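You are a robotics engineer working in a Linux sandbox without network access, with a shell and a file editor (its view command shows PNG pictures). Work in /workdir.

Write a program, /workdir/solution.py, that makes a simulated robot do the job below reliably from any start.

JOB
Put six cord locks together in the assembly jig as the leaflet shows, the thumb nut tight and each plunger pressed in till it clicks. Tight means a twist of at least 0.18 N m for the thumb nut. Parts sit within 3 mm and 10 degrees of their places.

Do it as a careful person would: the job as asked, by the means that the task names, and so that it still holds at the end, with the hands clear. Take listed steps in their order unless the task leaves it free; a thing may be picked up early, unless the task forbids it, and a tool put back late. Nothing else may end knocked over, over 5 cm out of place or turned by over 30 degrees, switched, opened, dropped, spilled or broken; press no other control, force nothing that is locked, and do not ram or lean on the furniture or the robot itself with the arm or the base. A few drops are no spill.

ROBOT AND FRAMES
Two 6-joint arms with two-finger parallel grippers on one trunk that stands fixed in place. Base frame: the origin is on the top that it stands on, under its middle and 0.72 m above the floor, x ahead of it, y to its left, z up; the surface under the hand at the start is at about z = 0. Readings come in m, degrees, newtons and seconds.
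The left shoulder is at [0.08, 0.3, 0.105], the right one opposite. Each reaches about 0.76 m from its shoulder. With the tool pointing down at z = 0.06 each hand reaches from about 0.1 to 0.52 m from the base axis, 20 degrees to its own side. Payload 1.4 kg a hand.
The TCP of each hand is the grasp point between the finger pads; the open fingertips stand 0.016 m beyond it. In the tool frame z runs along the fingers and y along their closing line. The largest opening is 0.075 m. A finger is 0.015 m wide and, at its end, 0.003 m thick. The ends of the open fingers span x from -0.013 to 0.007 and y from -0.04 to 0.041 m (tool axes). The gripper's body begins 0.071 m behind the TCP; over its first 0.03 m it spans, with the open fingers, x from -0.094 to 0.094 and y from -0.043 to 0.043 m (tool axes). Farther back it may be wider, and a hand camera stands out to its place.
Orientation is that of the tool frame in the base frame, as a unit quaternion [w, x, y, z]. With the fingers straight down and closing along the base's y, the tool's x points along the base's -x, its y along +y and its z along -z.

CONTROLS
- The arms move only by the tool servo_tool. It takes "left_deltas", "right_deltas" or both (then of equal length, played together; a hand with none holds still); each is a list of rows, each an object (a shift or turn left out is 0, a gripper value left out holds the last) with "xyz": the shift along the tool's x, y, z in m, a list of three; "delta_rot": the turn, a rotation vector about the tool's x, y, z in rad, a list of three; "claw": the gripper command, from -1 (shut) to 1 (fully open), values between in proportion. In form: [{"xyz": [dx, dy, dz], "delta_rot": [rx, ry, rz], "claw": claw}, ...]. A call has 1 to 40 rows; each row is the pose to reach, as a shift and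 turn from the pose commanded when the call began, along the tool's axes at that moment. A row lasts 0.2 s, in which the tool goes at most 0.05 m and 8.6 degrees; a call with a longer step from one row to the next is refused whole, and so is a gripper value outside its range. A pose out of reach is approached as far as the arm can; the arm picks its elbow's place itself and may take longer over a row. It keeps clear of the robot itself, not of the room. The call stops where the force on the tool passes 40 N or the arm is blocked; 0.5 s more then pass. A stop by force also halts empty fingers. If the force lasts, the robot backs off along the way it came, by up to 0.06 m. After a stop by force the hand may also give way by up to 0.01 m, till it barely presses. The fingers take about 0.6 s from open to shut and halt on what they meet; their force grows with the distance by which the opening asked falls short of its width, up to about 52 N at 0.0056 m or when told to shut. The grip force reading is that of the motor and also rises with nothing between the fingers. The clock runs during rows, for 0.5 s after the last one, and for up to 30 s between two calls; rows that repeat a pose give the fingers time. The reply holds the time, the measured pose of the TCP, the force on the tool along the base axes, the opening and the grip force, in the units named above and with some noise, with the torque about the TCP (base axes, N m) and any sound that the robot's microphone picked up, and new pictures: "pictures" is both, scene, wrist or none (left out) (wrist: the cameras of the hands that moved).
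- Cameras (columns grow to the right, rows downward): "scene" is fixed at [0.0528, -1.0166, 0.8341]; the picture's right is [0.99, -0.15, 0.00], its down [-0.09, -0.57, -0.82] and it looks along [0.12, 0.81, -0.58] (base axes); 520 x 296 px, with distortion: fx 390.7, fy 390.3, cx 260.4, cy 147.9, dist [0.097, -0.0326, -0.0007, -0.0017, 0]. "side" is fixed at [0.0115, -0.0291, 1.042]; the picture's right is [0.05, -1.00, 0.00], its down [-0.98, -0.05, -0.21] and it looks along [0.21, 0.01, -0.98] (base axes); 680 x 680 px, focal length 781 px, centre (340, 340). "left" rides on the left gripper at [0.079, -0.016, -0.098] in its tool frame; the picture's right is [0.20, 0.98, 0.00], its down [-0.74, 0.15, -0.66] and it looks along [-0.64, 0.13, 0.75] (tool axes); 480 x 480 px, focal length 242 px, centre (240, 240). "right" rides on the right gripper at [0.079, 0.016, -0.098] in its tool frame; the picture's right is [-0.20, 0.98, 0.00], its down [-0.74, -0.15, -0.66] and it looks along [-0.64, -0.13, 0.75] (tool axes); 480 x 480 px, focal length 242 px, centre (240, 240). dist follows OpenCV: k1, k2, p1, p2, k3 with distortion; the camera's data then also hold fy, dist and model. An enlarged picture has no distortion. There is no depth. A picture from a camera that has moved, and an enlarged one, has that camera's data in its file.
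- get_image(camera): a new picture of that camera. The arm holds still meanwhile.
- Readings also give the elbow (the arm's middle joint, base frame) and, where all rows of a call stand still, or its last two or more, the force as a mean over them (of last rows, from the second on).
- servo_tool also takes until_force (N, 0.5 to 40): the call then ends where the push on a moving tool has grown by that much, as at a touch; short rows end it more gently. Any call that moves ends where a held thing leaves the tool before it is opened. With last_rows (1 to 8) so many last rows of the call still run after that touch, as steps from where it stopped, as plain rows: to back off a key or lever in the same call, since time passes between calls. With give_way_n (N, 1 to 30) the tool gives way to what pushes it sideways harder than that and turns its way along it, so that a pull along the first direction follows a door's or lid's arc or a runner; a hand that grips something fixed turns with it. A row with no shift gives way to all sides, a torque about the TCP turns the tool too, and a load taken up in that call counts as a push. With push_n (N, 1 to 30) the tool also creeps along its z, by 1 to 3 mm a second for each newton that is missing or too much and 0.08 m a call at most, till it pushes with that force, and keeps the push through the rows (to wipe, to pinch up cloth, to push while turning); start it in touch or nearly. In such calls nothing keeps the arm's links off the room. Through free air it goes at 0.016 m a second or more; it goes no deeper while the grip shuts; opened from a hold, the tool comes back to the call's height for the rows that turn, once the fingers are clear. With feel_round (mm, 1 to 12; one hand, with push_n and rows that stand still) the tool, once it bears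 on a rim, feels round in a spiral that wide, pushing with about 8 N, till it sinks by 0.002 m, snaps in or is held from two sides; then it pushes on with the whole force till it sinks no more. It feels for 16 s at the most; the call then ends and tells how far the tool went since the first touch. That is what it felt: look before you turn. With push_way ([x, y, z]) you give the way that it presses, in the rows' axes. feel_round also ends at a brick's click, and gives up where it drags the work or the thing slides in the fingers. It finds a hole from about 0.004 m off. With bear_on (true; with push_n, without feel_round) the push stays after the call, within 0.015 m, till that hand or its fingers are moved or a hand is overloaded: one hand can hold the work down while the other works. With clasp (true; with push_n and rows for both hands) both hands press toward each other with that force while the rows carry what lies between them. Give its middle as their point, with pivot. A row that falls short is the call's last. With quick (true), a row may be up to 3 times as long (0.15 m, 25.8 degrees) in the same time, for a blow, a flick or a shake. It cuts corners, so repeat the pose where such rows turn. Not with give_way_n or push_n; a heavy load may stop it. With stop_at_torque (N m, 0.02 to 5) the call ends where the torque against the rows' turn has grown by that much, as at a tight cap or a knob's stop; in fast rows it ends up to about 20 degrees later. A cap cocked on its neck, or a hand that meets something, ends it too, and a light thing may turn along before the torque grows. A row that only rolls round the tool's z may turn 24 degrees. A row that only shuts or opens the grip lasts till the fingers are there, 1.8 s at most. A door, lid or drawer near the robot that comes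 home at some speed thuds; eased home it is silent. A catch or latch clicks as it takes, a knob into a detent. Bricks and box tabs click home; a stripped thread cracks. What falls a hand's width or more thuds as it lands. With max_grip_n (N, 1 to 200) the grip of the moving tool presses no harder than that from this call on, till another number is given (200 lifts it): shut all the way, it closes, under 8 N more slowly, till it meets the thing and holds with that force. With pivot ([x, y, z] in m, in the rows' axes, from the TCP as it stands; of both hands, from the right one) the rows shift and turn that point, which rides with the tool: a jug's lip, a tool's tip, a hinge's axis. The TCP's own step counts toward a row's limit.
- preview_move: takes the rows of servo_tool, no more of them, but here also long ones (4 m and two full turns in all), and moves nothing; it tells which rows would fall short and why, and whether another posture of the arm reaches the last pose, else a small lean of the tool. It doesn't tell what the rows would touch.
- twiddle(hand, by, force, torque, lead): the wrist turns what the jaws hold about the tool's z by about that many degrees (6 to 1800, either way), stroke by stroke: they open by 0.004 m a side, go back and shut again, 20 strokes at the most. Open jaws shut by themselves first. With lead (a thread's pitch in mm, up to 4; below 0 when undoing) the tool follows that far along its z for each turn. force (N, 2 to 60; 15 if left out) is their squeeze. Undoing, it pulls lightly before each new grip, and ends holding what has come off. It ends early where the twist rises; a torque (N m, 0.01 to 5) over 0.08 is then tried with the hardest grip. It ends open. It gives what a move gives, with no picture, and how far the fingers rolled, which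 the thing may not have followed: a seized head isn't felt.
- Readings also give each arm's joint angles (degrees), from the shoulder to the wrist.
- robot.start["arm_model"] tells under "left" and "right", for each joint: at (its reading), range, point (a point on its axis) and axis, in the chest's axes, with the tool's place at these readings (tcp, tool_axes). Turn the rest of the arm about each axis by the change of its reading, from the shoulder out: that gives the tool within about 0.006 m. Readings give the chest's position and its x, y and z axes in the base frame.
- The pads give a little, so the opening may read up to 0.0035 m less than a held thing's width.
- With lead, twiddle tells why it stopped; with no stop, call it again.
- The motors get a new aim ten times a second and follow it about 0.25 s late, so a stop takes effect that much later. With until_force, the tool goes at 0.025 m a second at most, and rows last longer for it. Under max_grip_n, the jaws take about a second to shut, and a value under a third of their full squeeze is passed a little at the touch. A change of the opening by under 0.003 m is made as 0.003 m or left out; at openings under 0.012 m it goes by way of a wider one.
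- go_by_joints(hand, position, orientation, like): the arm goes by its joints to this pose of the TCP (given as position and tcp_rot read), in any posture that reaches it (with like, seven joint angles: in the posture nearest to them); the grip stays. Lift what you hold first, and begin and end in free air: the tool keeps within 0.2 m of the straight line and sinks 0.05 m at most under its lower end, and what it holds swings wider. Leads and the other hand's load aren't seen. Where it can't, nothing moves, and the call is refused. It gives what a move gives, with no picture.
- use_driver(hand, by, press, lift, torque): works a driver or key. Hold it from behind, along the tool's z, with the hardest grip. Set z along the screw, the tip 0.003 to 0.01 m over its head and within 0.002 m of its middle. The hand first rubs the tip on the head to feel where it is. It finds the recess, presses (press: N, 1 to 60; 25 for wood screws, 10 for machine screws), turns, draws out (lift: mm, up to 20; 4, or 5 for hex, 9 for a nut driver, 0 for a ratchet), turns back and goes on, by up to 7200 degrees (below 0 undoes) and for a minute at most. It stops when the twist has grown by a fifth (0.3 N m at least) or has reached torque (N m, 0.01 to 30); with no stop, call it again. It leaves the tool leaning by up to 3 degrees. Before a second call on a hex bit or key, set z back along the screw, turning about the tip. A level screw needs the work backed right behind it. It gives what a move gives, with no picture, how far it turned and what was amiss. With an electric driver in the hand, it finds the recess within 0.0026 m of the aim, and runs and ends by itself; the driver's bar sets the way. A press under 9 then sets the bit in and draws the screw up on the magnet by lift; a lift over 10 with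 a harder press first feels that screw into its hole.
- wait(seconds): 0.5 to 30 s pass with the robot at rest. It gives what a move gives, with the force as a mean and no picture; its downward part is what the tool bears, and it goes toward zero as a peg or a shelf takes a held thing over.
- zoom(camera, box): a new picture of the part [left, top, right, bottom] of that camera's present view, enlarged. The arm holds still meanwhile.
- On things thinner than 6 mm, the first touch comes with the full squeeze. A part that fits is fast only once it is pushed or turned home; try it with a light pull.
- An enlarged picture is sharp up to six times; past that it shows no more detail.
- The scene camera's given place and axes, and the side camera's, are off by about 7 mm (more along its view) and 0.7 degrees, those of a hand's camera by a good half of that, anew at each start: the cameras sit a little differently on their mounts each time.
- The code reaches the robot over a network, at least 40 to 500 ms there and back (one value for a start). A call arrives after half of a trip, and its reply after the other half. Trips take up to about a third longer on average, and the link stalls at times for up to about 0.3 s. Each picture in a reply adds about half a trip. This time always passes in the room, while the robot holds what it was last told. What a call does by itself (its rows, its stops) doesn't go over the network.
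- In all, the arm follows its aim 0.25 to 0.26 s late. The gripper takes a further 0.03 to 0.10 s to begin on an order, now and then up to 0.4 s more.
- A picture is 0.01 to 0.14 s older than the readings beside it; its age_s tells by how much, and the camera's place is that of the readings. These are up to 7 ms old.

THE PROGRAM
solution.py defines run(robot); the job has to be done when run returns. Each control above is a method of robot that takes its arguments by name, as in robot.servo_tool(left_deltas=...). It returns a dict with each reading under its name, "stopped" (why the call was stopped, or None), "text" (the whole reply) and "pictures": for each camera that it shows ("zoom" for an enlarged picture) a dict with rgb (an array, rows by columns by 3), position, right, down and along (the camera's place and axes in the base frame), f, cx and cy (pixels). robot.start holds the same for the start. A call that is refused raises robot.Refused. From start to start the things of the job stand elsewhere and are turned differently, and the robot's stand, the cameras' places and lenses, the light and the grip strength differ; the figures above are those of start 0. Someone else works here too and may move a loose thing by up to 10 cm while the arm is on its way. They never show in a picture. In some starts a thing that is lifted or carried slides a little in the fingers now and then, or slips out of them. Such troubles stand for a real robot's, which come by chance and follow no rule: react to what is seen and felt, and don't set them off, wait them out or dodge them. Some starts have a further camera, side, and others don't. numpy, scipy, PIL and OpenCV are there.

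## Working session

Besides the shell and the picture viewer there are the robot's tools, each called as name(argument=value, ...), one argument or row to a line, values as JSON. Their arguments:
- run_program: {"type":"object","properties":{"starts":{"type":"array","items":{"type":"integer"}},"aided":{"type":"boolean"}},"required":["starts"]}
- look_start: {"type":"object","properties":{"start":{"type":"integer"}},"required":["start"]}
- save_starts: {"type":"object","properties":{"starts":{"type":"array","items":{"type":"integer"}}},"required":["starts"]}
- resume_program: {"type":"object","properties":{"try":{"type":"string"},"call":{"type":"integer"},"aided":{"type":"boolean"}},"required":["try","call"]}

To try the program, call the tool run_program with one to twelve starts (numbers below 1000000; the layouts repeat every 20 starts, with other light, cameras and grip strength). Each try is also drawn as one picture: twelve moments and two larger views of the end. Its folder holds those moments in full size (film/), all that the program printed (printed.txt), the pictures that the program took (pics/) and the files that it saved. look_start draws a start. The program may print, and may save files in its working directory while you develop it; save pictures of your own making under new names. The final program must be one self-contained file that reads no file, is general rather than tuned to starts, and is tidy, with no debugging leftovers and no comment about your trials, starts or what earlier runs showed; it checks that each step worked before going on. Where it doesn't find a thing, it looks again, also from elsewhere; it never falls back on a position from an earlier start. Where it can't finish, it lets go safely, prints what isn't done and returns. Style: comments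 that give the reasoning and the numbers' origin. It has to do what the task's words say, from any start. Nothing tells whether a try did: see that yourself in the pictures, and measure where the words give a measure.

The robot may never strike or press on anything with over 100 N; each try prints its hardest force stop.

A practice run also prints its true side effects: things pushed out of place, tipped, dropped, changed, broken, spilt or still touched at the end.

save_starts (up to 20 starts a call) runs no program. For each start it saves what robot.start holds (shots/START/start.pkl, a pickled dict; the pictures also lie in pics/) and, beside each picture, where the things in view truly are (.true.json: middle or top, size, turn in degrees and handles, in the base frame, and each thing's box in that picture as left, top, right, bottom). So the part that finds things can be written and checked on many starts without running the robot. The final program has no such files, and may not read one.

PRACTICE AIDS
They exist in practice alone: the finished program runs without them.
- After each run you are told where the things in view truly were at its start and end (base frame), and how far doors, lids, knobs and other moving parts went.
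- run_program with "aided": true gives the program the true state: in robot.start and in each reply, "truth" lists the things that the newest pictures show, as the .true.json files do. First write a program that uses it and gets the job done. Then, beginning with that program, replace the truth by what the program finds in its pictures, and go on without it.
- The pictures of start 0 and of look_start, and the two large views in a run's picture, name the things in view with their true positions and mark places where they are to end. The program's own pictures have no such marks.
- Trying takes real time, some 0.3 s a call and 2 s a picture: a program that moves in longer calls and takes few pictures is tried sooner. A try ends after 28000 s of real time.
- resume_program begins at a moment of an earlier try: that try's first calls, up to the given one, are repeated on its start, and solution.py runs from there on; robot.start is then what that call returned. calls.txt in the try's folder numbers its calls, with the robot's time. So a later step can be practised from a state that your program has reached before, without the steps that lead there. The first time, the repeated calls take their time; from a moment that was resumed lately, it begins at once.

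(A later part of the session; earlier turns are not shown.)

```bash
cd /workdir && cat src/i_scene.py src/j_plan.py
```

```text
# ---------------------------------------------------------------------------------------------
# What stands where, and how much room an arm has
# ---------------------------------------------------------------------------------------------

MAST = np.vstack([beads([0, 0, 0], [0, 0, 40], 54), beads([0, 0, 100], [0, 0, 600], 24)])
SURELY_CLEAR = 18       # of the robot itself, in the scale of body_room
TUBE_HEIGHT = 74        # the sample tubes are 66 mm high, and nothing else near them is higher
LEAFLET_LEAN = .44      # mm back for each mm up; the stands lean a little more than that


def solid(place, half_x, half_y, corner, top):
    """An upright block with round corners, as one row of numbers."""
    return np.r_[origin(place)[:2], yaw_of(place), half_x, half_y, corner, top]


def beside(solids, points):
    """The level distance from each point to each block; negative inside."""
    return level_distance(np.atleast_2d(solids).T, points[..., :1], points[..., 1:2])


def level_distance(blocks, x, y):
    middle_x, middle_y, yaw, half_x, half_y, corner, _ = blocks
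    dx, dy = x - middle_x, y - middle_y
    u = abs(dx * np.cos(yaw) + dy * np.sin(yaw)) - half_x + corner
    v = abs(dy * np.cos(yaw) - dx * np.sin(yaw)) - half_y + corner
    return np.hypot(np.maximum(u, 0), np.maximum(v, 0)) + np.minimum(np.maximum(u, v), 0) - corner


def solid_around(points):
    (x, y), size, angle = cv2.minAreaRect(points[:, :2].astype(np.float32))
    half = np.array(size) / 2
    blocks = [solid(flat(x, y, angle * DEG), *half, share * half.min(), points[:, 2].max())
              for share in (1, .5, 0)]
    return next(block for block in blocks if beside(block, points).max() < .8)


def distance_field(occupied):
    """For each cell of 2 mm, how far it is outside the occupied cells (negative inside)."""
    out, within = (cv2.distanceTransform(m.astype(np.uint8), cv2.DIST_L2, 5) for m in (~occupied, occupied))
    return np.clip(2 * (out - within), -99, 99)


class Part:
    def __init__(self, shape, place):
        self.shape, self.place = shape, place
        self.station = None     # where along the jig it sits as the leaflet wants it
        self.fast = False       # tight, or clicked in
        self.failures = 0

    @property
    def fitted(self):
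        return self.station is not None

    @property
    def place(self):
        return self._place

    @place.setter
    def place(self, place):
        self._place, self.middle = place, carry(place, self.shape.middle)[0]
        self.solids = [solid_around(carry(place, hull)) for hull in self.shape.hulls]


class Scene:
    def __init__(self, fixtures):
        self.fixtures, self.parts = fixtures, []
        self.tubes = self.walls = self.side_wall = None
        self.bed = None     # where the bar last lay on the bench: nowhere else is there room for it
        self.vain_picks = []    # the tool's poses
        self.daring = 0     # how much of the margin to tall things is given up for the present move

    @property
    def jig(self):
        return self.fixtures['jig']

    def add_bar(self, place):
        self.parts.append(Part(BAR, place))
        if self.bed is None or place[2, 3] == BAR_HEIGHT:
            self.bed = flat(*place[:2, 3], yaw_of(place))

    def hides_balls(self, part):
        return part.shape is BAR and beside(part.solids, carry(self.jig, np.outer(POCKETS, Y))).min() < 22

    def solids(self, without=()):
        """The jig with its tabs, posts, pins and stud, the trays, the arms' plates, the parts."""
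        rows = [solid(self.fixtures[name], width / 2, long / 2, 0, top)
                for name, (width, long, top) in FIXTURES.items()]
        on_jig = [(0, 10, 10, 10, POST_TOP), (0, 3, 3, 3, STUD_TIP)]
        for end in (-1, 1):
            on_jig += [(128 * end, 6.5, 6.5, 6.5, POST_TOP), (128 * end, 3, 3, 3, PIN_TIP),
                       (150 * end, 12, 10, 0, 5), (150 * end, 5, 5, 5, 8)]
            rows.append(solid(flat(60, 300 * end, 0), 35, 101, 0, 5))
        rows += [solid(self.jig @ shift(y * Y), *rest) for y, *rest in on_jig]
        return np.array(rows + [s for part in self.parts if part not in without for s in part.solids])

    def floor(self, point):
        """The height of what a loose part would rest on there. None fits within 2 mm of a wall."""
        solids = self.solids([part for part in self.parts if part.shape is not BAR])
        top = solids[beside(solids, point) < 2, 6].max(initial=0)
        for name, places, depth in (('jig', POCKETS, SEAT - FOOT_DROP), ('ball tray', TRAY_POCKETS, 5)):
            pockets = carry(self.fixtures[name], np.outer(places, Y))
            if top < POST_TOP and length(pockets[:, :2] - point[:2]).min() < 9:
                return depth
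        return top

    def credible(self, view, shape, place):
        """Whether this can be a loose part: it is none of those in the jig, nor a dark socket."""
        middle, eye = carry(place, shape.middle)[0], origin(view.camera)
        ends = carry(place, [0 * Z, PLUNGER_LENGTH * Z])
        behind = ends + (ends - eye) * (ends[:, 2:] - BAR_TOP) / (eye[2] - ends[:, 2:])
        return not any(part.shape is shape and length((part.middle - middle)[:2]) < 6
                       or part.shape is BALL and shape is PLUNGER
                       and length((behind - part.middle)[:, :2]).max() < 9
                       for part in self.parts if part.fitted)

    def off_walls(self, shape, place):
        """A pose that reaches into a fixture's side is a little wrong: this moves it out."""
        middle, points = carry(place, shape.middle), carry(place, shape.points)
        for block in self.solids([part for part in self.parts if part.shape is not BAR]):
            depth = -beside(block, points[points[:, 2] < block[6] - 1]).min(initial=0)
            if 0 < depth < 3 and beside(block, middle) > 0:
                way = beside(block, middle + np.eye(3)) - beside(block, middle - np.eye(3))
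                place = shift(depth * unit(way[:, 0])) @ place
        return place

    def map_tall_things(self, views):
        """What hides the mat from every view, at the bench and 50 mm above it, is that high."""
        points = map_points(2, 0)
        unknown = (beside(self.solids(), points).min(-1) > 2) & (points[..., 0] > 60)
        feet, heads = ((unknown & (least_unlike_mat(views, points + z * Z) > .1)).astype(np.uint8)
                       for z in (2, 50))
        # Wide patches that run off the far side of the map are the leaflets' stands.
        wide = cv2.morphologyEx(feet, cv2.MORPH_OPEN, np.ones((17, 17)))
        _, labels = cv2.connectedComponents(wide)
        walls = np.isin(labels, labels[:, -1][labels[:, -1] > 0])
        self.walls = distance_field(np.logical_or.accumulate(walls, axis=1))
        heads &= cv2.dilate(feet & (self.walls > 4), disc(8)) & (self.walls > 4)
        tall = cv2.morphologyEx(heads, cv2.MORPH_OPEN, disc(6)) | wide & (self.walls > 4)
        # Green and clear things stand among them too, so the gaps between them count as taken.
        self.tubes = distance_field(cv2.morphologyEx(tall, cv2.MORPH_CLOSE, disc(30)) > 0)
        # On the left the mat ends at a wall, which may run 3 degrees askew.
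        x, y = np.meshgrid(np.arange(100, 451, 50.), np.arange(400, 900, 2.))
        beyond = (least_unlike_mat(views, np.dstack([x, y, 0 * x])) > .1).astype(np.uint8)
        self.side_wall = np.percentile(y[cv2.erode(beyond, np.ones((21, 1))).argmax(0), 0], 75) - 20 - 10

    def off_tall_things(self, points):
        cells = (points[..., :2] - MAP_CORNER) / 2
        mapped = sample(np.minimum(self.tubes, self.walls), cells, cv2.BORDER_REPLICATE)
        return np.minimum(mapped, self.side_wall - points[..., 1])

    def free_spots(self, solids, feet):
        """A dozen well separated places with the most bare bench around them, in easy reach."""
        points = map_points(10, 0).reshape(-1, 3)
        out = np.min([length(points - foot) for foot in feet], 0)
        points = points[(out > 170) & (out < 420) & (points[:, 0] > 110) & (abs(points[:, 1]) < 420)]
        free = np.min([beside(solids, points).min(1), self.off_tall_things(points) - 30,
                       length(points) - 100], 0)
        spots = []
        while len(spots) < 12 and free.max() > 18:
            spots.append(points[free.argmax()])
            free[length(points - spots[-1]) < 85] = 0
        return np.array(spots)

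    def room(self, balls, solids):
        """How far each set of balls stays off everything. Heights are surer than level places,
        and touching a top does no harm, so a gap above something counts threefold."""
        x, y, z, radius = balls.reshape(-1, 4).T.astype(np.float32, order='C')
        low = z - radius

        def off(field, x):
            cells = (np.stack([x, y], -1) - MAP_CORNER) / 2
            return sample(field, cells, cv2.BORDER_REPLICATE) - radius - 4

        tubes = np.maximum(off(self.tubes, x) + self.daring / 3, low - TUBE_HEIGHT)
        stands = off(self.walls, x - LEAFLET_LEAN * z) + np.clip(.6 * radius, self.daring / 3, self.daring)
        mast = np.maximum(np.hypot(x, y) - radius - 64 + self.daring / 2, low - 44)     # its foot
        gaps = np.min([tubes, stands, mast, self.side_wall - y - radius, 6 * (low - radius / 6)], 0)
        near = np.flatnonzero(low < solids[:, 6].max() + 5)
        blocks = solids.astype(np.float32)[:, :, None]
        span = np.hypot(blocks[:, 3], blocks[:, 4]) + 15 + radius[near]
        block, ball = np.nonzero((low[near] < blocks[:, 6] + 5) & (abs(x[near] - blocks[:, 0]) < span)
                                 & (abs(y[near] - blocks[:, 1]) < span))
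        blocks, ball = blocks[block, :, 0].T, near[ball]
        level, above = level_distance(blocks, x[ball], y[ball]), z[ball] - blocks[6]
        gap = np.hypot(np.maximum(level, 0), np.maximum(above, 0)) + np.minimum(np.maximum(level, above), 0)
        np.minimum.at(gaps, ball, np.maximum(gap - radius[ball], 3 * (above - radius[ball])))
        return np.minimum(gaps.reshape(balls.shape[:-1]).min(-1), 15)

    def sight_room(self, point, cameras):
        """How far each camera's line of sight to a point stays off what stands around it."""
        line = point + unit(origin(cameras) - point)[..., None, :] * np.r_[0:40:3, 40:100:8][:, None]
        solids = self.solids()
        return self.room(np.concatenate([line, np.ones(line.shape[:-1] + (1,))], -1),
                         solids[beside(solids, point) > 0])


def least_unlike_mat(views, points):
    """For each point, the least that any view there differs from the mat, by its colour or by being
    far darker than a shadow; 1 if unseen."""
    least = np.ones(points.shape[:-1], np.float32)
    for view in views:
        near = length(points - origin(view.camera)) < 420
        red, blue, light = view.tints()
        darkness = ramp(cv2.morphologyEx(light, cv2.MORPH_CLOSE, np.ones((41, 41))) - light, .5, 4)
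        likeness = np.maximum(1 - np.hypot(red, blue) - darkness, .1) * view.open_part(3)
        least[near] = np.minimum(least[near], 1 - sample(likeness, view.pixels(points[near])))
    return least


def arm_balls(arm, joints):
    """The palm, the camera's stalk, the wrist with the forearm, and the upper arm with its foot."""
    links = [arm.foot @ link for link in link_poses(joints)]
    tool = links[5] @ TOOL_AT_ZERO
    return (moved(tool, np.vstack([palm(), [-20, 0, -20, 30]])), moved(tool, camera_stalk(arm.side)),
            np.concatenate([moved(links[3], WRIST), moved(links[2], FOREARM)], -2),
            np.concatenate([moved(links[0], UPPER_ARM[:2]), moved(links[1], UPPER_ARM[2:])], -2))


def body_room(arm, joints):
    """Room to the robot itself. preview_move shows that the robot keeps its palm up to 50 mm off
    its upper arm and 20 mm off the mast; the gaps are scaled so that 10 is mostly enough."""
    hand, camera, forearm, upper_arm = arm_balls(arm, joints)
    other = np.vstack(arm_balls(arm, PARKED * arm.mirror)) * [1, -1, 1, 1]
    moving = np.concatenate([hand[..., ::2, :], camera[..., -1:, :], forearm], -2)
    room = np.min([(separation(hand, upper_arm) - 10) / 4, separation(camera, upper_arm) + 3,
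                   separation(moving, MAST) / 2.5, separation(moving, other[::2]) - 25], 0)
    for refused in arm.refused:
        room[(room <= SURELY_CLEAR) & (abs(joints - refused).max(-1) < 12 * DEG)] = 0
    for bump in arm.bumps:
        room[abs(joints - bump)[..., :3].max(-1) < 4 * DEG] = 0
    return room
# ---------------------------------------------------------------------------------------------
# Planning: ways, viewpoints, grasps
# ---------------------------------------------------------------------------------------------

NO_LOAD = np.zeros((0, 4))


def arm_room(scene, solids, arm, joints, gap, load=NO_LOAD):
    """The room that the whole arm and its load have in each posture; -99 where it is out of reach."""
    room = np.full(len(joints), -99.)
    possible = joint_room(joints) > 2 * DEG
    if possible.any():
        joints = joints[possible]
        hand = np.vstack([fingers(gap), palm(), camera_stalk(arm.side), load])
        balls = np.concatenate([moved(arm.tool_at(joints), hand), arm_balls(arm, joints)[2]], -2)
        room[possible] = np.minimum(scene.room(balls, solids), 2 * body_room(arm, joints) - 10)
    return room


def plan_way(scene, solids, arm, goal, gap, load=NO_LOAD):
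    """The lowest clear way to a posture: up by the shoulder, across, and down again.
    What is carried low doesn't bounce far if it slips."""
    if joint_room(goal) <= 2 * DEG:
        raise Trouble(f"the {arm.hand} arm can't get there")
    start, ways = np.clip(arm.joints, LOWEST + 2.1 * DEG, HIGHEST - 2.1 * DEG), []
    at_ends = arm_room(scene, solids, arm, np.array([start, goal]), gap, load).min()
    drawn_in = np.r_[(start[0] + goal[0]) / 2, PARKED[1:5], (start[5] + goal[5]) / 2]
    for detour, lift in itertools.product(([], [drawn_in], [PARKED * arm.mirror]), (0, 3, 6, 10, 15, 22)):
        rise = np.eye(6)[1] * -lift * DEG
        stops = [start] + ([start + rise] + detour + [goal + rise] if lift else detour) + [goal]
        way = np.vstack([joint_steps(a, b) for a, b in zip(stops, stops[1:])])
        fine = np.linspace(way[:-1], way[1:], 4, endpoint=False).reshape(-1, 6)
        rooms = arm_room(scene, solids, arm, fine, gap, load)
        if rooms.min() < np.clip(at_ends - 1, 4, 10):
            ways.append((rooms, way))
        elif arm.allows(way):
            return way
    for rooms, way in sorted(ways, key=lambda entry: np.exp(-entry[0] / 2).sum()):     # the least tight
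        if rooms.min() > min(at_ends - 3, 2) and arm.allows(way):
            return way
    arm.refused, arm.bumps = [], []     # they may be what hems it in
    raise Trouble(f'the {arm.hand} arm has no clear way')


def sight_cost(scene, cameras, point, side):
    """How poor a view of a point is: far, with things between, or not from the side that is asked
    for (a direction; None for any steep one)."""
    rays = origin(cameras) - point
    slant = np.arccos(unit(rays) @ (Z if side is None else side)) / DEG
    cost = length(rays) / 30 + (np.maximum(slant - 15, 0) / 5 if side is None else slant / 3)
    off_caps = scene.off_tall_things(point + unit(rays) * TUBE_HEIGHT)      # a tube's cap overhangs its foot
    return cost + 8 * ramp(scene.sight_room(point, cameras), 6, -2) + 6 * ramp(off_caps, 18, 3)


def plan_look(scene, arms, point, side):
    """The arm and posture for a close and open view of a point."""
    yaw, lean, pitch, ahead, below = grid(np.arange(0, 360, 20) * DEG, np.array([0, 15, 30]) * DEG,
                                          [0, -25 * DEG], [45, 0], [62, 85, 112])
    choices = []
    for arm in arms:
        outward = unit(np.cross(point - origin(arm.foot), Z))
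        tools = (shift(point) @ turn(outward, lean) @ turn(Z, yaw) @ turn(Y, pitch) @ TOOL_DOWN
                 @ shift(-np.c_[ahead, 0 * ahead, below]))
        joints = arm.joints_for(tools)
        cost = sight_cost(scene, tools @ arm.mount(), point, side) + abs(joints - arm.joints).max(1)
        choices += [(c, arm, j) for c, j in zip(cost, joints) if joint_room(j) > 3 * DEG]
    solids = scene.solids()
    for _, arm, joints in sorted(choices, key=lambda choice: choice[0]):
        if arm_room(scene, solids, arm, joints[None], WIDEST)[0] >= 10:
            return arm, joints
    raise Trouble('no hand gets a view there')


HOVER = 22          # a hand comes straight down, and leaves straight up, by this much
LEAST_SPARE = 5     # open fingers stand at least this much wider than the part
REGRASP = 6         # what setting a part down on the way costs, in the units of hand_cost


class Grips:
    """Every way to pinch a part: the tool's pose in the part's frame, the width, how poor it is."""

    def __init__(self, shape, rests, *pinches):
        self.rests = rests      # how it may be set down on the way, upright first
        tools, costs = [], []
        for frames, pitches, offsets, depth, cost in pinches:
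            # The fingers close along a frame's y and reach past its origin by the depth.
            index, pitch, flip, offset = grid(range(len(frames)), pitches, [0, np.pi], offsets)
            tools.append(np.array(frames)[index] @ turn(Y, pitch * DEG) @ turn(Z, flip) @ TOOL_DOWN
                         @ shift(np.outer(-offset, X) + (depth - TIP) * Z))
            costs.append(cost + abs(offset - offsets[0]) / 6)
        self.tools, self.costs = np.vstack(tools), np.concatenate(costs)
        self.widths = np.ptp(self.tools[:, :3, 1] @ shape.points.T, axis=1).round()


def spun(height, *spins):
    return [flat(0, 0, spin * DEG, height) for spin in spins]


ALL_ROUND, ALL_SPINS = range(0, 360, 3), range(0, 180, 15)
UPRIGHT, END_TO_END = np.eye(4), turn(X, 90 * DEG)
GRIPS = {
    BALL: Grips(BALL, [UPRIGHT, *turn(X, [90 * DEG, -90 * DEG]), *turn(Y, [66 * DEG, -66 * DEG])],
                (spun(0, 0), range(-24, 25, 3), [0, -3, 3], 0, 0),      # by its flats
                (spun(0, 0), ALL_ROUND, [0, -3, 3], 3, 0),
                (spun(0, 45, 68, 90, 112, 135), ALL_ROUND, [0, -3, 3], 3.5, 2),
                ([END_TO_END], range(0, 360, 15), [0], 4, 2)),
    PLUNGER: Grips(PLUNGER, [UPRIGHT, *turn(Y, [84 * DEG, -84 * DEG]), *turn(X, [79 * DEG, -79 * DEG])],
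                   (spun(HEAD, 0, 90), ALL_ROUND, [0, -3.5, 3.5], 3, 0),    # by its head
                   (spun(HEAD, 30, 60, 120, 150), [0], [0], 3, 2),
                   (spun(3, 0, 90), range(132, 229, 6), [0], 3, 8),        # if it stands on its head
                   ([shift(10.6 * Z) @ END_TO_END], range(0, 360, 15), [0], 3, 4)),
    SPRING: Grips(SPRING, [UPRIGHT, *turn(Y, [90 * DEG, -90 * DEG])],
                  (spun(3.2, *ALL_SPINS), range(-30, 31, 6), [2, -2], 1.8, 0),
                  (spun(3, 0) + spun(0, 0), ALL_ROUND, [0, -4.5, 4.5], 1.6, 1),
                  ([END_TO_END], range(0, 360, 15), [0], 2, 4)),
    NUT: Grips(NUT, [UPRIGHT, *turn(Y, 90 * DEG) @ turn(Z, np.arange(0, 360, 60) * DEG)],
               (spun(11, *ALL_SPINS), range(-24, 25, 6), [0], 4, 0),
               (spun(11, 0, 60, 120), ALL_ROUND, [0, -3.5, 3.5], 2, 1)),
    BAR: Grips(BAR, [UPRIGHT], *[([flat(0, y, 90 * DEG, -4)], range(-24, 25, 6), [0], 3.5, abs(y) / 8)
                                 for y in range(-45, 46, 15)])}


def rough_grips(part, luck):
    """Pinches from above, leaning any way, that will do to get a part out of an awkward place."""
    level = pose(part.place[:3, :3].T, part.shape.middle) @ np.array(spun(0, *ALL_SPINS))
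    grips = Grips(part.shape, [pose(part.place[:3, :3])],
                  *[(level @ turn(X, lean * DEG), range(-30, 31, 15), [0, -4, 4], depth,
                     abs(lean) / 8 + 3 - depth)
                    for lean in np.arange(-24, 25, 8) + luck.uniform(-4, 4) for depth in (3, 1.5, 0)])
    grips.costs += (grips.widths - grips.widths.min()) / 2      # the fingers turn a part to its narrow side
    return grips


# One pick and one release. 'last' tells that the release is the part's place in the jig.
Move = namedtuple('Move', 'cost arm grip width release last')


def headroom(tools):
    """How far the hand could sink before the fingertips are 1.2 mm, or its body 5 mm, off the bench."""
    balls = np.vstack([fingers(20), palm(), camera_stalk(1), camera_stalk(-1)])
    return (tools[:, 2, :3] @ balls[:, :3].T - 7 / 6 * balls[:, 3]).min(1) + tools[:, 2, 3] - 1


def hand_cost(scene, solids, arm, tools, widths):
    """How awkward it is to pick or release in these poses; infinite where it can't be done."""
    costs = np.full(len(tools), np.inf)
    down = np.flatnonzero(tools[:, 2, 2] < -.5)
    down = down[headroom(tools[down]) > -.5]
    for width in np.unique(widths[down]):
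        some = down[widths[down] == width]
        joints = arm.joints_for(tools[some])
        slack = np.minimum(joint_room(joints), joint_room(arm.joints_for(shift(HOVER * Z) @ tools[some])))
        some, joints, slack = (values[slack > 3 * DEG] for values in (some, joints, slack))
        room = np.minimum(arm_room(scene, solids, arm, joints, width + LEAST_SPARE),
                          scene.room(moved(tools[some], fingers(width)), solids) + 1)
        costs[some] = np.where(room > .5, 12 / np.maximum(room, .5) + (10 * DEG / slack) ** 2, np.inf)
    return costs


def gentle_releases(shape, rest, grips):
    """How to set a part down at the origin with each grip: its pose when let go, and the cost.
    Where the hand would meet the bench, the part is left leaning a little, or a little above it."""
    leans = np.array([0, -5, 5, -10, 10, -15, 15])
    places, costs = [], []
    for lean in leans:
        turns = pose((rest @ grips @ turn(Y, lean * DEG) @ inverse(grips))[:, :3, :3])
        place = laid_down(shape, turns, np.zeros(3), .3)
        drop = np.maximum(.5 - headroom(place @ grips), 0)
        places.append(shift(np.outer(drop, Z)) @ place)
        costs.append((lean / 5) ** 2 + (drop / 1.5) ** 2 + 100 * abs((rest @ grips)[:, 2, 1]) ** 2)
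    best = np.argmin(costs, 0), np.arange(len(grips))
    return np.array(places)[best], np.array(costs)[best]


class Transfer:
    """Plans how one part gets to its place, if need be by way of free spots on the bench."""

    def __init__(self, scene, arms, part, goals, luck):
        self.scene, self.arms, self.part, self.luck = scene, arms, part, luck
        self.solids, self.grips, scene.daring = scene.solids([part]), GRIPS[part.shape], 0
        spots = scene.free_spots(self.solids, [origin(arm.foot) for arm in arms])
        spot, yaw = grid(range(len(spots)), np.arange(0, 360, 30) * DEG)
        self.stages = scene.bed @ turn(Z, [0, np.pi]) if part.shape is BAR else flat(*spots[spot, :2].T, yaw)
        self.endings = {arm: self.best_endings(arm, goals) for arm in arms}

    def cost(self, arm, places, chosen):
        tools = places @ self.grips.tools[chosen]
        costs = hand_cost(self.scene, self.solids, arm, tools, self.grips.widths[chosen])
        # After failures the choice is shaken up, so that the same thing isn't tried for ever.
        return costs + 1 + tools[:, 2, 2] + self.part.failures * self.luck.random(len(costs))

    def pick_cost(self, arm, place, chosen):
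        """For picking up, it also counts whether the hand's camera sees the part, and from above,
        and whether much the same pick has failed before."""
        costs = self.cost(arm, place, chosen) + self.grips.costs[chosen]
        if (possible := np.isfinite(costs)).any():
            tools = place @ self.grips.tools[chosen][possible]
            cameras, middle = tools @ arm.mount(), carry(place, self.part.shape.middle)[0]
            costs[possible] += (8 * ramp(self.scene.sight_room(middle, cameras), 4, -1)
                                + 6 * ramp(unit(origin(cameras) - middle)[:, 2], .55, .25))
            for vain in self.scene.vain_picks:
                changes = inverse(vain) @ tools
                costs[possible] += (5 * ramp(length(origin(changes)), 25, 10)
                                    * ramp(length(rotation_vector(changes)) / DEG, 40, 10))
        return costs

    def best_endings(self, arm, goals):
        """For each grip, the best of the goals (pairs of pose and cost) and what it costs."""
        shape, slant = self.part.shape, 180 - tilt_of(self.grips.tools) / DEG
        costs = np.full((len(goals), len(slant)), np.inf)
        for row, (goal, cost) in zip(costs, goals):
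            # Closing across the jig, the camera looks along it and sees both its long rims.
            askew = abs(self.grips.tools[:, :3, 1] @ goal[:3, :3].T @ self.scene.jig[:3, 1])
            chosen = np.flatnonzero((slant < (1 if shape is NUT else 25))
                                    & (askew < (.3 if shape in (NUT, SPRING) else 2)))
            row[chosen] = cost + self.cost(arm, goal, chosen) + (slant / 6 + 3 * askew)[chosen]
        return np.array([goal for goal, _ in goals])[costs.argmin(0)], costs.min(0)

    def direct_moves(self, place):
        grips = self.grips
        for arm, (goals, endings) in self.endings.items():
            chosen = np.flatnonzero(np.isfinite(endings))
            costs = self.pick_cost(arm, place, chosen) + endings[chosen]
            if np.isfinite(costs).any():
                k = chosen[costs.argmin()]
                yield Move(costs.min(), arm, grips.tools[k], grips.widths[k], goals[k], True)

    def staging_moves(self, place, rests):
        """Moves that set the part down elsewhere, each with the pose it will come to rest in."""
        grips, shape, stages = self.grips, self.part.shape, self.stages
        for arm in self.arms:
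            picks = self.pick_cost(arm, place, slice(None))
            chosen = np.flatnonzero(np.isfinite(picks))
            for rest in rests if len(chosen) else ():
                releases, costs = gentle_releases(shape, rest, grips.tools[chosen])
                costs += picks[chosen]
                for k in [k for k in np.argsort(costs)[:4] if costs[k] < 30]:
                    totals = (costs[k] + self.cost(arm, stages @ releases[k], np.full(len(stages), chosen[k]))
                              + length(origin(stages) - origin(place)) / 400)
                    for n in np.flatnonzero(np.isfinite(totals)):
                        yield (Move(totals[n] + REGRASP, arm, grips.tools[chosen[k]], grips.widths[chosen[k]],
                                    stages[n] @ releases[k], False),
                               stages[n] @ laid_down(shape, rest[None], np.zeros(3), 0)[0])

    def first_moves(self, place, stops):
        """Moves that begin a way with so many stops, each with the cost of the whole way."""
        if stops == 0:
            return list(self.direct_moves(place))
        options = self.staging_moves(place, self.grips.rests[:1] if stops == 1 else self.grips.rests)
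        moves, tried = [], []
        for move, resting in sorted(options, key=lambda option: option[0].cost):
            if not any(np.allclose(resting, other, atol=.6) for other in tried):
                tried.append(resting)
                if onward := [later.cost for later in self.first_moves(resting, stops - 1)]:
                    moves.append(move._replace(cost=move.cost + min(onward)))
            if len(moves) == 4 or len(tried) == 40 // stops:
                break
        return moves

    def rough_moves(self):
        """If nothing else helps, the margins shrink: the soft wrist lets the fingers brush past what
        is beside the part, and the palm is 20 mm narrower than its balls, so it fits between the stands."""
        for daring in (0, 6, 12, 18):
            self.scene.daring = daring
            if self.part.shape is not BAR:
                self.grips = rough_grips(self.part, self.luck)
            if moves := [move for move, _ in self.staging_moves(self.part.place, self.grips.rests)]:
                return moves
            self.solids[:, 3:6] = np.maximum(self.solids[:, 3:6] - .8, 0)
        return []

    def lies_free(self):
        middle = self.part.middle
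        return beside(self.solids, middle).min() > 25 and self.scene.off_tall_things(middle) > 55

    def plan(self):
        moves = []
        for stops in range(int(self.scene.hides_balls(self.part)), 3):
            moves += self.first_moves(self.part.place, stops)
            if any(move.cost < 16 * (stops + 1) for move in moves):
                break
        if not moves or self.part.failures > 2 and not self.lies_free() and self.luck.random() < .4:
            moves = self.rough_moves() or moves
        if not moves:
            raise Trouble(f'no hand can get at the {self.part.shape.name}')
        return min(moves, key=lambda move: move.cost)
```

```bash
cd /workdir && cat src/h_parts.py src/l_hands.py
```

```text
# ---------------------------------------------------------------------------------------------
# Telling parts apart in a close-up, and finding how they lie
# ---------------------------------------------------------------------------------------------

SHRINK = 3      # silhouettes are compared at a third of the picture's size
UNSEEN = (.4, 0, 0)     # cues that count neither for a part nor against it
COIL = np.vstack([circle(*ring, 100) for ring in zip(*grid([2.8, 3.1, 3.35], np.linspace(-4.7, 4.7, 36)))])


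def orientations(yaw_step, yaw_range, *rests):
    yaws = turn(Z, np.arange(0, yaw_range, yaw_step) * DEG)
    return [yaw @ turn(Y, tilt * DEG) @ turn(Z, spin * DEG) for tilt, spin in rests for yaw in yaws]


# The ways in which each part can lie, as tilt and spin about its own axis. A ball stops anywhere.
WAYS_TO_LIE = {
    BALL: orientations(15, 180, (0, 0), (180, 0))
    + orientations(24, 360, *itertools.product((60, 90, 120, 150), (0, 45, 90, 135))),
    PLUNGER: orientations(12, 360, (84, 0), (79, 90)) + orientations(20, 180, (0, 0), (180, 0)),
    SPRING: orientations(1, 1, (0, 0)) + orientations(6, 180, (90, 0)),
    NUT: orientations(1, 1, (0, 0), (180, 0)) + orientations(15, 360, (50, 0), (90, 0))}


def shrunk(image):
    return cv2.resize(image.astype(np.float32), None, fx=1 / SHRINK, fy=1 / SHRINK,
                      interpolation=cv2.INTER_AREA)


def cues(view, shape, point):
    """What the silhouettes are compared with. The first layer is near 1 where the picture looks like
    this kind of part. For a spring the others give the way the wire runs, else the dark holes."""
    red, blue, light = view.tints(1.5)
    body, clear = ramp(red - blue, .5, .7), view.open_part(.3) > 0
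    if shape is SPRING:     # steel takes on any colour, but its wire makes a fine pattern
        scale = view.scale(point)
        sharp = view.tints(.12 * scale)[2]
        fine = sharp - smooth(sharp, .3 * scale)
        grey = ramp(smooth(red - blue / 3, .3 * scale), .02, .08)
        over_bar = ramp(smooth(blueness(view), 2 * scale), .05, .2) * ramp(smooth(light, .3 * scale), -1, -.6)
        body = (ramp(smooth(np.minimum(abs(fine), .06), .22 * scale), .015, .03) * (1 - body)
                * np.maximum(grey, over_bar))
        down, right = np.gradient(fine)
        grain = (right + 1j * down) ** 2
        strength = body / (smooth(abs(grain), .25 * scale) + 1e-9)
        layers = [body] + [strength * smooth(part, .25 * scale) for part in (grain.real, grain.imag)]
    else:
        if shape is not NUT:
            body = ramp(blue - np.maximum(red, 0) / 2, .08, .18) * ramp(blue - red, .85, .7)
            body = np.maximum(body, ramp(light, -1.3, -1.8))
        usual = np.percentile(np.r_[light[(body > .5) & clear], -1], 60)
        gaps = cv2.morphologyEx(body, cv2.MORPH_CLOSE, np.ones((int(7 * view.scale(point)) | 1,) * 2)) - body
        layers = [body, np.maximum(ramp(light - usual, -.4, -.9), gaps), 0 * body]
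    return shrunk(np.where(clear[..., None], np.dstack(layers), UNSEEN))


def stencil(view, shape, place):
    """The weights that score the cues for a part in this pose, and the corner of their box."""
    outlines = [pixels for _, pixels in shape.outlines(view, place)]
    width = int(1.5 * view.scale(origin(place)) / SHRINK + .5)
    corner = np.floor(np.vstack(outlines).min(0) / SHRINK) - width
    size = (np.ceil(np.vstack(outlines).max(0) / SHRINK) + width + 1 - corner).astype(int)[::-1]

    def filled(polygons):
        layer = np.zeros(size * SHRINK, np.uint8)
        for polygon in polygons:
            cv2.fillConvexPoly(layer, (polygon - corner * SHRINK).round().astype(np.int32), 1)
        return shrunk(layer)

    body = filled(outlines)
    band = cv2.dilate(body, disc(width)) - body
    if shape is SPRING:
        wire = carry(place, COIL)
        order = np.argsort(-length(wire - origin(view.camera)))     # near turns hide far ones
        normals = view.normals(wire, np.cross(place[:3, 2], wire - origin(place))) @ [1, 1j]
        columns, rows = ((view.pixels(wire) + .5) / SHRINK - corner).astype(int)[order].T
        grain = np.zeros(size, complex)
        grain[rows, columns] = normals[order] ** 2
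        weights = np.dstack([abs(grain), grain.real, grain.imag]) * [.4, .7, .7] / abs(grain).sum()
    else:
        holes = filled([view.pixels(carry(place, rim)) for rim in shape.open_mouths(view, place, .05)])
        weights = np.dstack([body - holes, 2 * holes - body * (shape is BALL), 0 * body]) / body.sum()
    weights[..., 0] -= band / band.sum() * (.4 if shape is SPRING else .7)
    return weights.astype(np.float32), corner


def along_sight(view, shape, place, expected, doubt):
    """A picture tells no depth. This puts a part on its line of sight where its middle is nearest
    to the expected one; the doubt about that is so many times greater sideways than in height."""
    middle = carry(place, shape.middle)[0]
    sight = unit(middle - origin(view.camera))
    weighted = sight * [1, 1, doubt ** 2]
    return shift(sight * (weighted @ (expected - middle)) / (weighted @ sight)) @ place


def match(view, shape, places, reach, doubt, ranked=True):
    """Slides each pose's silhouette over the picture, by so many mm at most.
    Returns (score, pose), best first; a good match scores about 0.8."""
    point, found = carry(places[0], shape.middle)[0], []
    layers, steps = cues(view, shape, point), int(reach * view.scale(point) / SHRINK)
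    for place in places:
        weights, corner = stencil(view, shape, place)
        window = cv2.warpAffine(layers, np.c_[np.eye(2), steps - corner],
                                np.add(weights.shape[1::-1], 2 * steps), borderValue=UNSEEN)
        _, score, _, at = cv2.minMaxLoc(cv2.matchTemplate(window, weights, cv2.TM_CCORR))
        middle = carry(place, shape.middle)[0]
        slide = view.camera[:3, :2] @ np.subtract(at, steps) * SHRINK / view.scale(middle)
        found.append((score, along_sight(view, shape, shift(slide) @ place, middle, doubt)))
        if ranked and found[0][0] < .15:   # nothing of the kind is there, however it lies
            break
    return sorted(found, key=lambda entry: -entry[0] * ranked)


def refine(view, shape, place, spread, doubt, axes=np.eye(3)):
    """Moves a pose till the part's edges lie on the picture's. The spread tells how far it may
    turn about the axes (degrees). Returns the share of edges that fit, and the pose."""
    middle = carry(place, shape.middle)[0]
    pivot, scale = pose(axes, middle), view.scale(middle)
    local, sight = inverse(pivot) @ place, unit(middle - origin(view.camera))
    weighted = sight * [1, 1, doubt ** 2]
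    sideways = np.eye(3) - np.outer(sight, weighted) / (weighted @ sight) * (shape is not BAR)

    def changed(six):
        return shift(sideways @ six[3:]) @ pivot @ nudge(six * [1, 1, 1, 0, 0, 0]) @ local

    red, blue, light = view.tints(1)
    tints = np.dstack([red, blue, light])
    outside = np.hypot(red, blue - .4) + light / 2      # rises from navy to all that lies around
    if shape is NUT:
        outside = blue - red
    elif shape is BAR:
        outside = (view.rgb[..., 0].astype(np.float32) - view.rgb[..., 2]) / 200
    clear, change = view.open_part(.8), np.zeros(6)
    for reach in np.geomspace(max(1.2 * scale, 8), max(.3 * scale, 2), 5):
        points, normals, outer = shape.edges(view, place)
        pixels = view.pixels(carry(place, points))
        offsets, rise = steepest_rise(outside, pixels, normals, reach)
        offsets += .15 * scale * (shape is not BAR)     # a round part's rim mirrors what is behind it
        if not outer.all():
            face = np.median(sample(tints, pixels + .8 * scale * normals)[~outer], 0)
            # The nut's bore mirrors any colour; in a ball only what is darker than its face is a hole.
            unlike = length(tints - face) if shape is NUT else np.maximum(face[2] - light, -.1)
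            inner = steepest_rise(np.exp(-unlike), pixels, normals, reach)
            offsets, rise = np.where(outer, (offsets, rise), inner)
        seen, shown = pixels + offsets[:, None] * normals, sample(clear, pixels) == 1
        good = shown & (rise > .02)

        def misfits(six):
            pixels = view.pixels(carry(changed(six), points))
            return ((pixels - seen) * normals).sum(1)[good] / (reach / 3)

        change = solve(misfits, change, np.zeros(6), np.r_[np.multiply(spread, DEG), 5, 5, 5])
        place = changed(change)
    return (abs(misfits(change)) < 2).sum() / max(shown.sum(), 30), place


def laid_down(shape, turns, point, floor):
    """The part in these orientations with its middle over the point, resting on that floor."""
    lowest = (turns[:, 2, :3] @ shape.points.T).min(1)
    return shift(np.c_[point[:2] - carry(turns, shape.middle)[:, 0, :2], floor - lowest]) @ turns


def refine_any_spin(view, shape, place, *limits):
    """A plunger's head hides most of its stem, so its spin is tried all round."""
    spins = np.arange(-80, 90, 20) if shape is PLUNGER else np.zeros(1)
    fits = [refine(view, shape, start, *limits) for start in place @ turn(Z, spins * DEG)]
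    return fits[np.argmax([share for share, _ in fits] - abs(spins) ** .3 / 50)]


def settled(view, shape, place, doubt):
    """Refines the pose of a part that rests on something level."""
    if shape is SPRING:     # it has no clean outline
        return .7, place
    if shape is BALL:
        share, place = refine(view, shape, place, [10, 10, 20], doubt)
        up = max((place[:3, 2], place[:3, 1], -place[:3, 1]), key=lambda axis: axis[2])
        if up[2] < np.cos(10 * DEG):
            return share, place
        # It stands on its foot or lies on a flat.
        place = turn(unit(np.cross(up, Z)), np.arccos(min(up[2], 1)), origin(place)) @ place
    fit = refine_any_spin if abs(place[2, 2]) > .9 else refine
    return fit(view, shape, place, [.01, .01, .01 if shape is NUT else 20], doubt)


def recognise(view, point, floor, reach, credible):
    """The shape and pose of the part that lies near a point, and the share of its edges that fit."""
    found = [(score, shape, place) for shape, ways in WAYS_TO_LIE.items() for score, place
             in match(view, shape, laid_down(shape, np.array(ways), point, floor), reach, 30)
             if score > .6 and credible(view, shape, place)]        # other things score 0.5 at most
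    found.sort(key=lambda entry: -entry[0])
    best, best_score = (None, None, 0), 0
    for score, shape, place in found[:12]:
        if score > found[0][0] - .05:
            share, place = settled(view, shape, place, 30)
            if score + share / 2 > best_score:
                best, best_score = (shape, place, share), score + share / 2
    return best


def crossing(views, points):
    """Where the lines of sight to these points come closest; if in doubt, near the points."""
    sights = unit(points - np.array([origin(view.camera) for view in views]))
    weights = 1.02 * np.eye(3) - sights[:, :, None] * sights[:, None]
    return np.linalg.solve(weights.sum(0), np.einsum('nij,nj->i', weights, points))


def rolled_ball(views, point):
    """The pose of a ball that lies anyhow. One view may show just a sliver of a hole, so thousands
    of orientations are tried on views from all sides: first by the holes, then by the outline too."""
    turns, scores = pose(Rotation.random(20000, random_state=0).as_matrix()), 0
    middles = np.array([origin(match(view, GLOBE, [shift(point)], 8, 1)[0][1]) for view in views])
    for view, middle in zip(views, middles):
        dark, places = cues(view, BALL, middle)[..., 1], shift(middle) @ turns
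        for rim, weight in zip(BALL.mouths, (2, 1, 1)):
            centre = rim.mean(0)
            facing = turns[:, :3, :3] @ unit(centre) @ unit(origin(view.camera) - middle)
            within, around = (sample(dark, view.pixels(carry(places, centre + (rim[::3] - centre) * size))
                                     / SHRINK).mean(1) for size in (.6, 1.4))
            scores += weight * np.maximum(facing, 0) * (within - around - .3)
    turns = turns[np.argsort(-scores)[:200]]
    for _ in range(2):
        places = shift(crossing(views, middles)) @ turns
        fits = [match(view, BALL, places, 4, 1, ranked=False) for view in views]
        best = np.argsort(-np.sum([[score for score, _ in fit] for fit in fits], 0))[:40]
        turns, middles = turns[best], np.array([origin(fit[best[0]][1]) for fit in fits])
    return shift(crossing(views, middles)) @ turns[0]


def coil_contrast(view, ball):
    """How clearly the top turn of a spring shows as a bright ring deep in a ball's socket."""
    x, y = grid(np.arange(-2.4, 2.5, .2), np.arange(-1.2, 1.3, .2))
    rings = np.array([circle(radius, 2) for radius in (3.15, 1.2, 3.9)])
    rings = rings[:, None] + np.c_[x, y, 0 * x][:, None]
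    sight = carry(inverse(ball), origin(view.camera))[0]
    shown = (abs(rings[2] + (COLLAR - 2) * sight / sight[2])[..., :2] < SOCKET).all(-1)
    light = view.tints(.12 * view.scale(origin(ball)))[2]
    wire, inside, outside = sample(light, view.pixels(carry(ball, rings)))
    contrast = np.clip(wire - np.maximum(np.median(inside, 1)[:, None], outside), -.5, .5)
    return ((contrast * shown).sum(1) / np.maximum(shown.sum(1), 20)).max()


def head_height(view, plunger):
    """How high a plunger's lower end stands, by how much of the blue bar its head hides, and how
    clearly the head's rim shows."""
    heights = np.arange(18, 33, .25)
    places = shift(np.outer(heights - plunger[2, 3], Z)) @ plunger
    inside, outside = (sample(blueness(view), view.pixels(carry(places, circle(radius, 19.6))))
                       for radius in (5.7, 7))
    contrast = gaussian_filter1d((outside - inside).mean(1), 2)
    return heights[contrast.argmax()], contrast.max()
# ---------------------------------------------------------------------------------------------
# Picking up, carrying, lining up, letting go
# ---------------------------------------------------------------------------------------------

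DOUBT = 3       # a hand knows its place to about 1.5 mm sideways and 0.5 mm in height
SQUEEZE = {BALL: 20, BAR: 30, NUT: 40, SPRING: 10, PLUNGER: 25}     # N
# How deep a part is in its place when it is let go, and how much too high it may be by then.
ENTRY = {BALL: (6, 5), BAR: (16, 3.5), NUT: (7, 3.5), SPRING: (4.5, 2), PLUNGER: (6, 2.5)}
STIFFNESS = 3       # N for each mm that a hand is pushed off its aim


def raised(poses, height):
    return shift(height * Z) @ poses


def at_height(place, height):
    return raised(place, height - place[2, 3])


def bounding_balls(shape):
    if shape is BAR:
        return np.vstack([beads([x, -133, -5.5], [x, 133, -5.5], 6.5) for x in (-12.5, 0, 12.5)])
    return np.r_[shape.middle, length(shape.points - shape.middle).max()][None]


class Carry:
    """One hand taking one part from where it lies to where a move lets it go."""

    def __init__(self, bench, part, move):
        self.bench, self.part, self.move = bench, part, move
        self.scene, self.arm, self.shape = bench.scene, move.arm, part.shape
        self.held = None        # the part's pose in the tool's frame
        self.picked_at = None
        self.arm.heard_click = False
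        self.offset = np.eye(4)     # what the jig's rims show the hand's reading to be off by

    def opening(self, tool):
        """A gap that shares the room fairly between the part and its neighbours."""
        solids = self.scene.solids([self.part])
        spares = np.arange(3, 13)
        rooms = [self.scene.room(moved(tool, fingers(self.move.width + s)), solids) for s in spares]
        return self.move.width + spares[np.argmax(np.minimum(rooms, spares / 2) + spares / 50)]

    def picture(self, place):
        if self.shape is BAR:
            return self.arm.view()
        return self.arm.close_up(carry(place, self.shape.middle)[0], 42)

    def track(self):
        """Finds the part again below the open hand."""
        view, place = self.picture(self.part.place), self.part.place
        score, place = (1, place) if self.shape is BAR else match(view, self.shape, [place], 7, DOUBT)[0]
        share, place = settled(view, self.shape, place, DOUBT)
        note('track', score, share, origin(place) - origin(self.part.place), view=(view, self.shape, place))
        if score > .42 and share > .3:
            self.part.place = place
        elif self.scene.sight_room(self.part.middle, view.camera) > 2:     # else something hides it
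            raise Trouble(f"the {self.shape.name} isn't where it was")

    def home_in(self, height, within):
        """Backlash swallows part of a small move, so the hand looks again after each."""
        for _ in range(4):
            self.track()
            tool = raised(self.part.place @ self.move.grip, height)
            if length((origin(tool) - origin(self.arm.tool))[:2]) < within:
                break
            self.arm.reach(tool)

    def pick(self):
        arm, part, grip = self.arm, self.part, self.move.grip
        self.scene.vain_picks.append(part.place @ grip)     # till it has worked
        above = arm.joints_for(raised(part.place @ grip, HOVER))
        self.bench.travel(arm, above, self.opening(part.place @ grip))
        self.home_in(HOVER - 4, 1.2)
        arm.reach(raised(part.place @ grip, 2.5), step=8)
        arm.settle(part.place @ grip, .8)
        self.home_in(0, 1.2)
        note('down', origin(arm.tool) - origin(part.place @ grip))
        held = inverse(arm.tool) @ part.place
        arm.set_fingers(0, SQUEEZE[self.shape])
        self.held = shift(Y * (inverse(grip) - held)[1, 3]) @ held      # the fingers centre it
        self.check_hold()
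        self.picked_at = arm.tool
        arm.reach(raised(arm.tool, HOVER))
        self.check_hold()
        self.scene.vain_picks.pop()

    def check_hold(self):
        """For a move to a free spot any hold will do."""
        if self.arm.gap < 3 or self.move.last and not -4 < self.arm.gap - self.move.width < 2.5:
            raise Trouble(f"the fingers don't have the {self.shape.name}")

    def fit_hold(self, view, place):
        if self.shape is not BAR:
            place = match(view, self.shape, [place], 4, DOUBT)[0][1]
        spread = [.05, .05, .01] if self.shape is NUT else [1.5, 4, 4]    # the nut's tilt hardly shows
        fit = refine_any_spin if self.move.last else refine
        return fit(view, self.shape, place, spread, DOUBT, view.tool[:3, :3])

    def see_hold(self):
        """Measures how the part sits in the fingers."""
        self.check_hold()
        view = self.picture(self.arm.tool @ self.held)
        place = view.tool @ self.held
        if self.shape is SPRING:
            # A small lean hardly shows, so another one than before has to match clearly better.
            leans = turn(view.tool[:3, 1], np.array([0, -8, 8, -16, 16, -26, 26]) * DEG, origin(place))
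            share, place = max(match(view, SPRING, leans @ place, 4, DOUBT),
                               key=lambda found: found[0] - .25 * tilt_of(inverse(place) @ found[1]))
        else:
            swings = turn(view.tool[:3, 1], np.arange(-90, 91, 15) * DEG, carry(place, HEAD * Z)[0]) @ place
            share, place = self.fit_hold(view, place)
            if self.shape is PLUNGER and share < .6:    # a knock swings it about its round head
                share, place = max((self.fit_hold(view, swing) for swing in swings), key=lambda fit: fit[0])
        note('hold', self.arm.gap, share, carry(inverse(view.tool) @ place - self.held, self.shape.middle)[0], rotation_vector(inverse(view.tool) @ place @ inverse(self.held)) / DEG, view=(view, self.shape, place))
        if share < .3:
            raise Trouble(f'the {self.shape.name} has slid in the fingers')
        self.held = inverse(view.tool) @ place

    def go_over(self, place):
        load = moved(self.held, bounding_balls(self.shape))
        self.bench.travel(self.arm, self.arm.joints_for(self.tool_for(place)), None, load, [self.part])
        self.check_hold()

    def approach(self, place):
        """Goes to a pose over the jig and measures the hold. A spring or a plunger is measured
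        just beside the jig, where neither the bar nor a dark ball lies behind it in the picture."""
        if self.shape not in (SPRING, PLUNGER):
            self.go_over(place)
            self.see_hold()
            return
        stops = shift(np.outer([-45, 45, 0], self.scene.jig[:3, 0])) @ place
        joints = self.arm.joints_for(stops @ inverse(self.held))
        room = arm_room(self.scene, self.scene.solids([self.part]), self.arm, joints, self.arm.gap)
        self.go_over(stops[np.argmax(room.round())])
        self.see_hold()
        if tilt_of(self.held) < 145 * DEG:
            raise Trouble(f'the {self.shape.name} has swung in the fingers')
        self.go_over(place)

    @property
    def place(self):
        return self.offset @ self.arm.tool @ self.held

    def tool_for(self, place):
        """The hand rights a part that sits askew in the fingers, as far as its joints and the bench allow."""
        planned = pose(inverse(self.move.grip)[:3, :3], origin(self.held))
        holds = np.concatenate([[self.held], between(self.held, planned, 6)])
        tools = inverse(self.offset) @ place @ inverse(holds)
        room = np.minimum(joint_room(self.arm.joints_for(tools)) / DEG - 2.5, headroom(tools))
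        return tools[np.minimum(room, 0).argmax()]

    def line_up(self, place):
        """Brings the held part to a pose over the jig, going by the jig's rims in the picture.
        A short last step leaves the joints as they will be on the way down."""
        self.arm.reach(self.tool_for(raised(place, 2)))
        for attempt in range(7):
            self.arm.close_in(self.tool_for(place), max(attempt - 1, 0))
            self.offset = self.bench.calibration.locate(self.arm.view())
            off = origin(self.place) - origin(place)
            note('line', off, rotation_vector(self.place @ inverse(place)) / DEG)
            if length(off[:2]) < .6 and abs(off[2]) < 2:
                break
        self.check_hold()

    def is_at(self, place, slack, free_force):
        """A hand that presses has given way by more than its joints show, so the force counts too."""
        off = origin(self.place) - origin(place)
        note('at', off, self.arm.force - free_force)
        return length(off[:2]) < 2 and off[2] + (self.arm.force - free_force) / STIFFNESS < slack

    def insert(self):
        """Takes the part into its place in the jig and lets it go there."""
        arm, goal, (depth, slack) = self.arm, self.move.release, ENTRY[self.shape]
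        for _ in range(1 if self.shape is NUT else 3):      # a nut that jams tips in the fingers
            self.approach(raised(goal, max(HOVER, depth + 14)))
            self.line_up(raised(goal, depth + 3))
            free_force = arm.force
            # Many small steps shake a part off a rim; the aim lies a little too low, to press.
            arm.send(arm.joints_for(between(arm.tool, raised(self.tool_for(goal), -1.5), 10)))
            if self.shape in (BALL, NUT):
                self.see_hold()
            if self.is_at(goal, slack, free_force):
                self.let_go()
                return
            arm.reach(raised(arm.tool, HOVER))
        raise Trouble(f"the {self.shape.name} doesn't go in")

    def let_go(self):
        self.part.place, self.held = self.place, None
        self.arm.set_fingers(max(self.opening(self.arm.tool), self.arm.gap + 4))
        self.arm.reach(raised(self.arm.tool, HOVER))

    def set_down(self):
        self.go_over(raised(self.move.release, HOVER))
        with suppress(Trouble):
            self.see_hold()
        tool = self.tool_for(self.move.release)
        lowest = carry(tool @ self.held, self.shape.points)[:, 2].min()
        tool = raised(tool, max(.2 - lowest, -headroom(tool[None])[0]))
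        with suppress(Trouble):
            for height in (6, 3, 1.5, 0):
                self.arm.reach(raised(tool, height), step=8)
                if self.arm.lag[2] < -2.5:      # it has touched down early
                    self.arm.ease()
                    break
        self.let_go()

    def give_up(self):
        """Frees the hand. What it has lifted and still holds goes back to where it came from."""
        if self.held is None:
            self.arm.reach(raised(self.arm.tool, HOVER))
            return
        if self.picked_at is not None and self.arm.gap > 3:
            with suppress(Trouble):
                self.arm.reach(raised(self.arm.tool, HOVER))
                self.go_over(raised(self.picked_at, HOVER) @ self.held)
                self.arm.reach(raised(self.picked_at, 2), step=4)
        self.let_go()
```

```bash
cd /workdir && W=170 ./lg 057_start5042 1740 1930 | head -120
```

```text
1762 inspect [270. 100. 0.] 30.00 ('thumb nut', ([281.93, 98.22, 38. ]), (0.0), np.float64(0.74))
1774 inspect [270. 120. 0.] 30.00 ('thumb nut', ([280.32, 102.97, 43.01]), (89.0), np.float64(0.41))
1777 inspect [290. 120. 0.] 16.00 ('spring', ([292.71, 128.67, 21. ]), (0.0), 0.7)
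1779 inspect [292.71 128.67 21. ] 0.00 ('spring', ([293.41, 119.29, 5. ]), (0.0), 0.7)
1780 inspect [293.41 119.29 5. ] 0.00 ('spring', ([293.41, 119.29, 5. ]), (0.0), 0.7)
1788 inspect [250. 140. 0.] 30.00 ('plunger', ([261.24, 140.86, 35.83]), (78.0), np.float64(0.16))
1792 inspect [290. 140. 0.] 16.00 ('spring', ([294.03, 124.27, 21.01]), (0.0), 0.7)
1793 inspect [294.03 124.27 21.01] 0.00 ('spring', ([293.67, 119.2 , 5. ]), (0.0), 0.7)
1924 held [0. 0. 0.] clock: 3090.2
```

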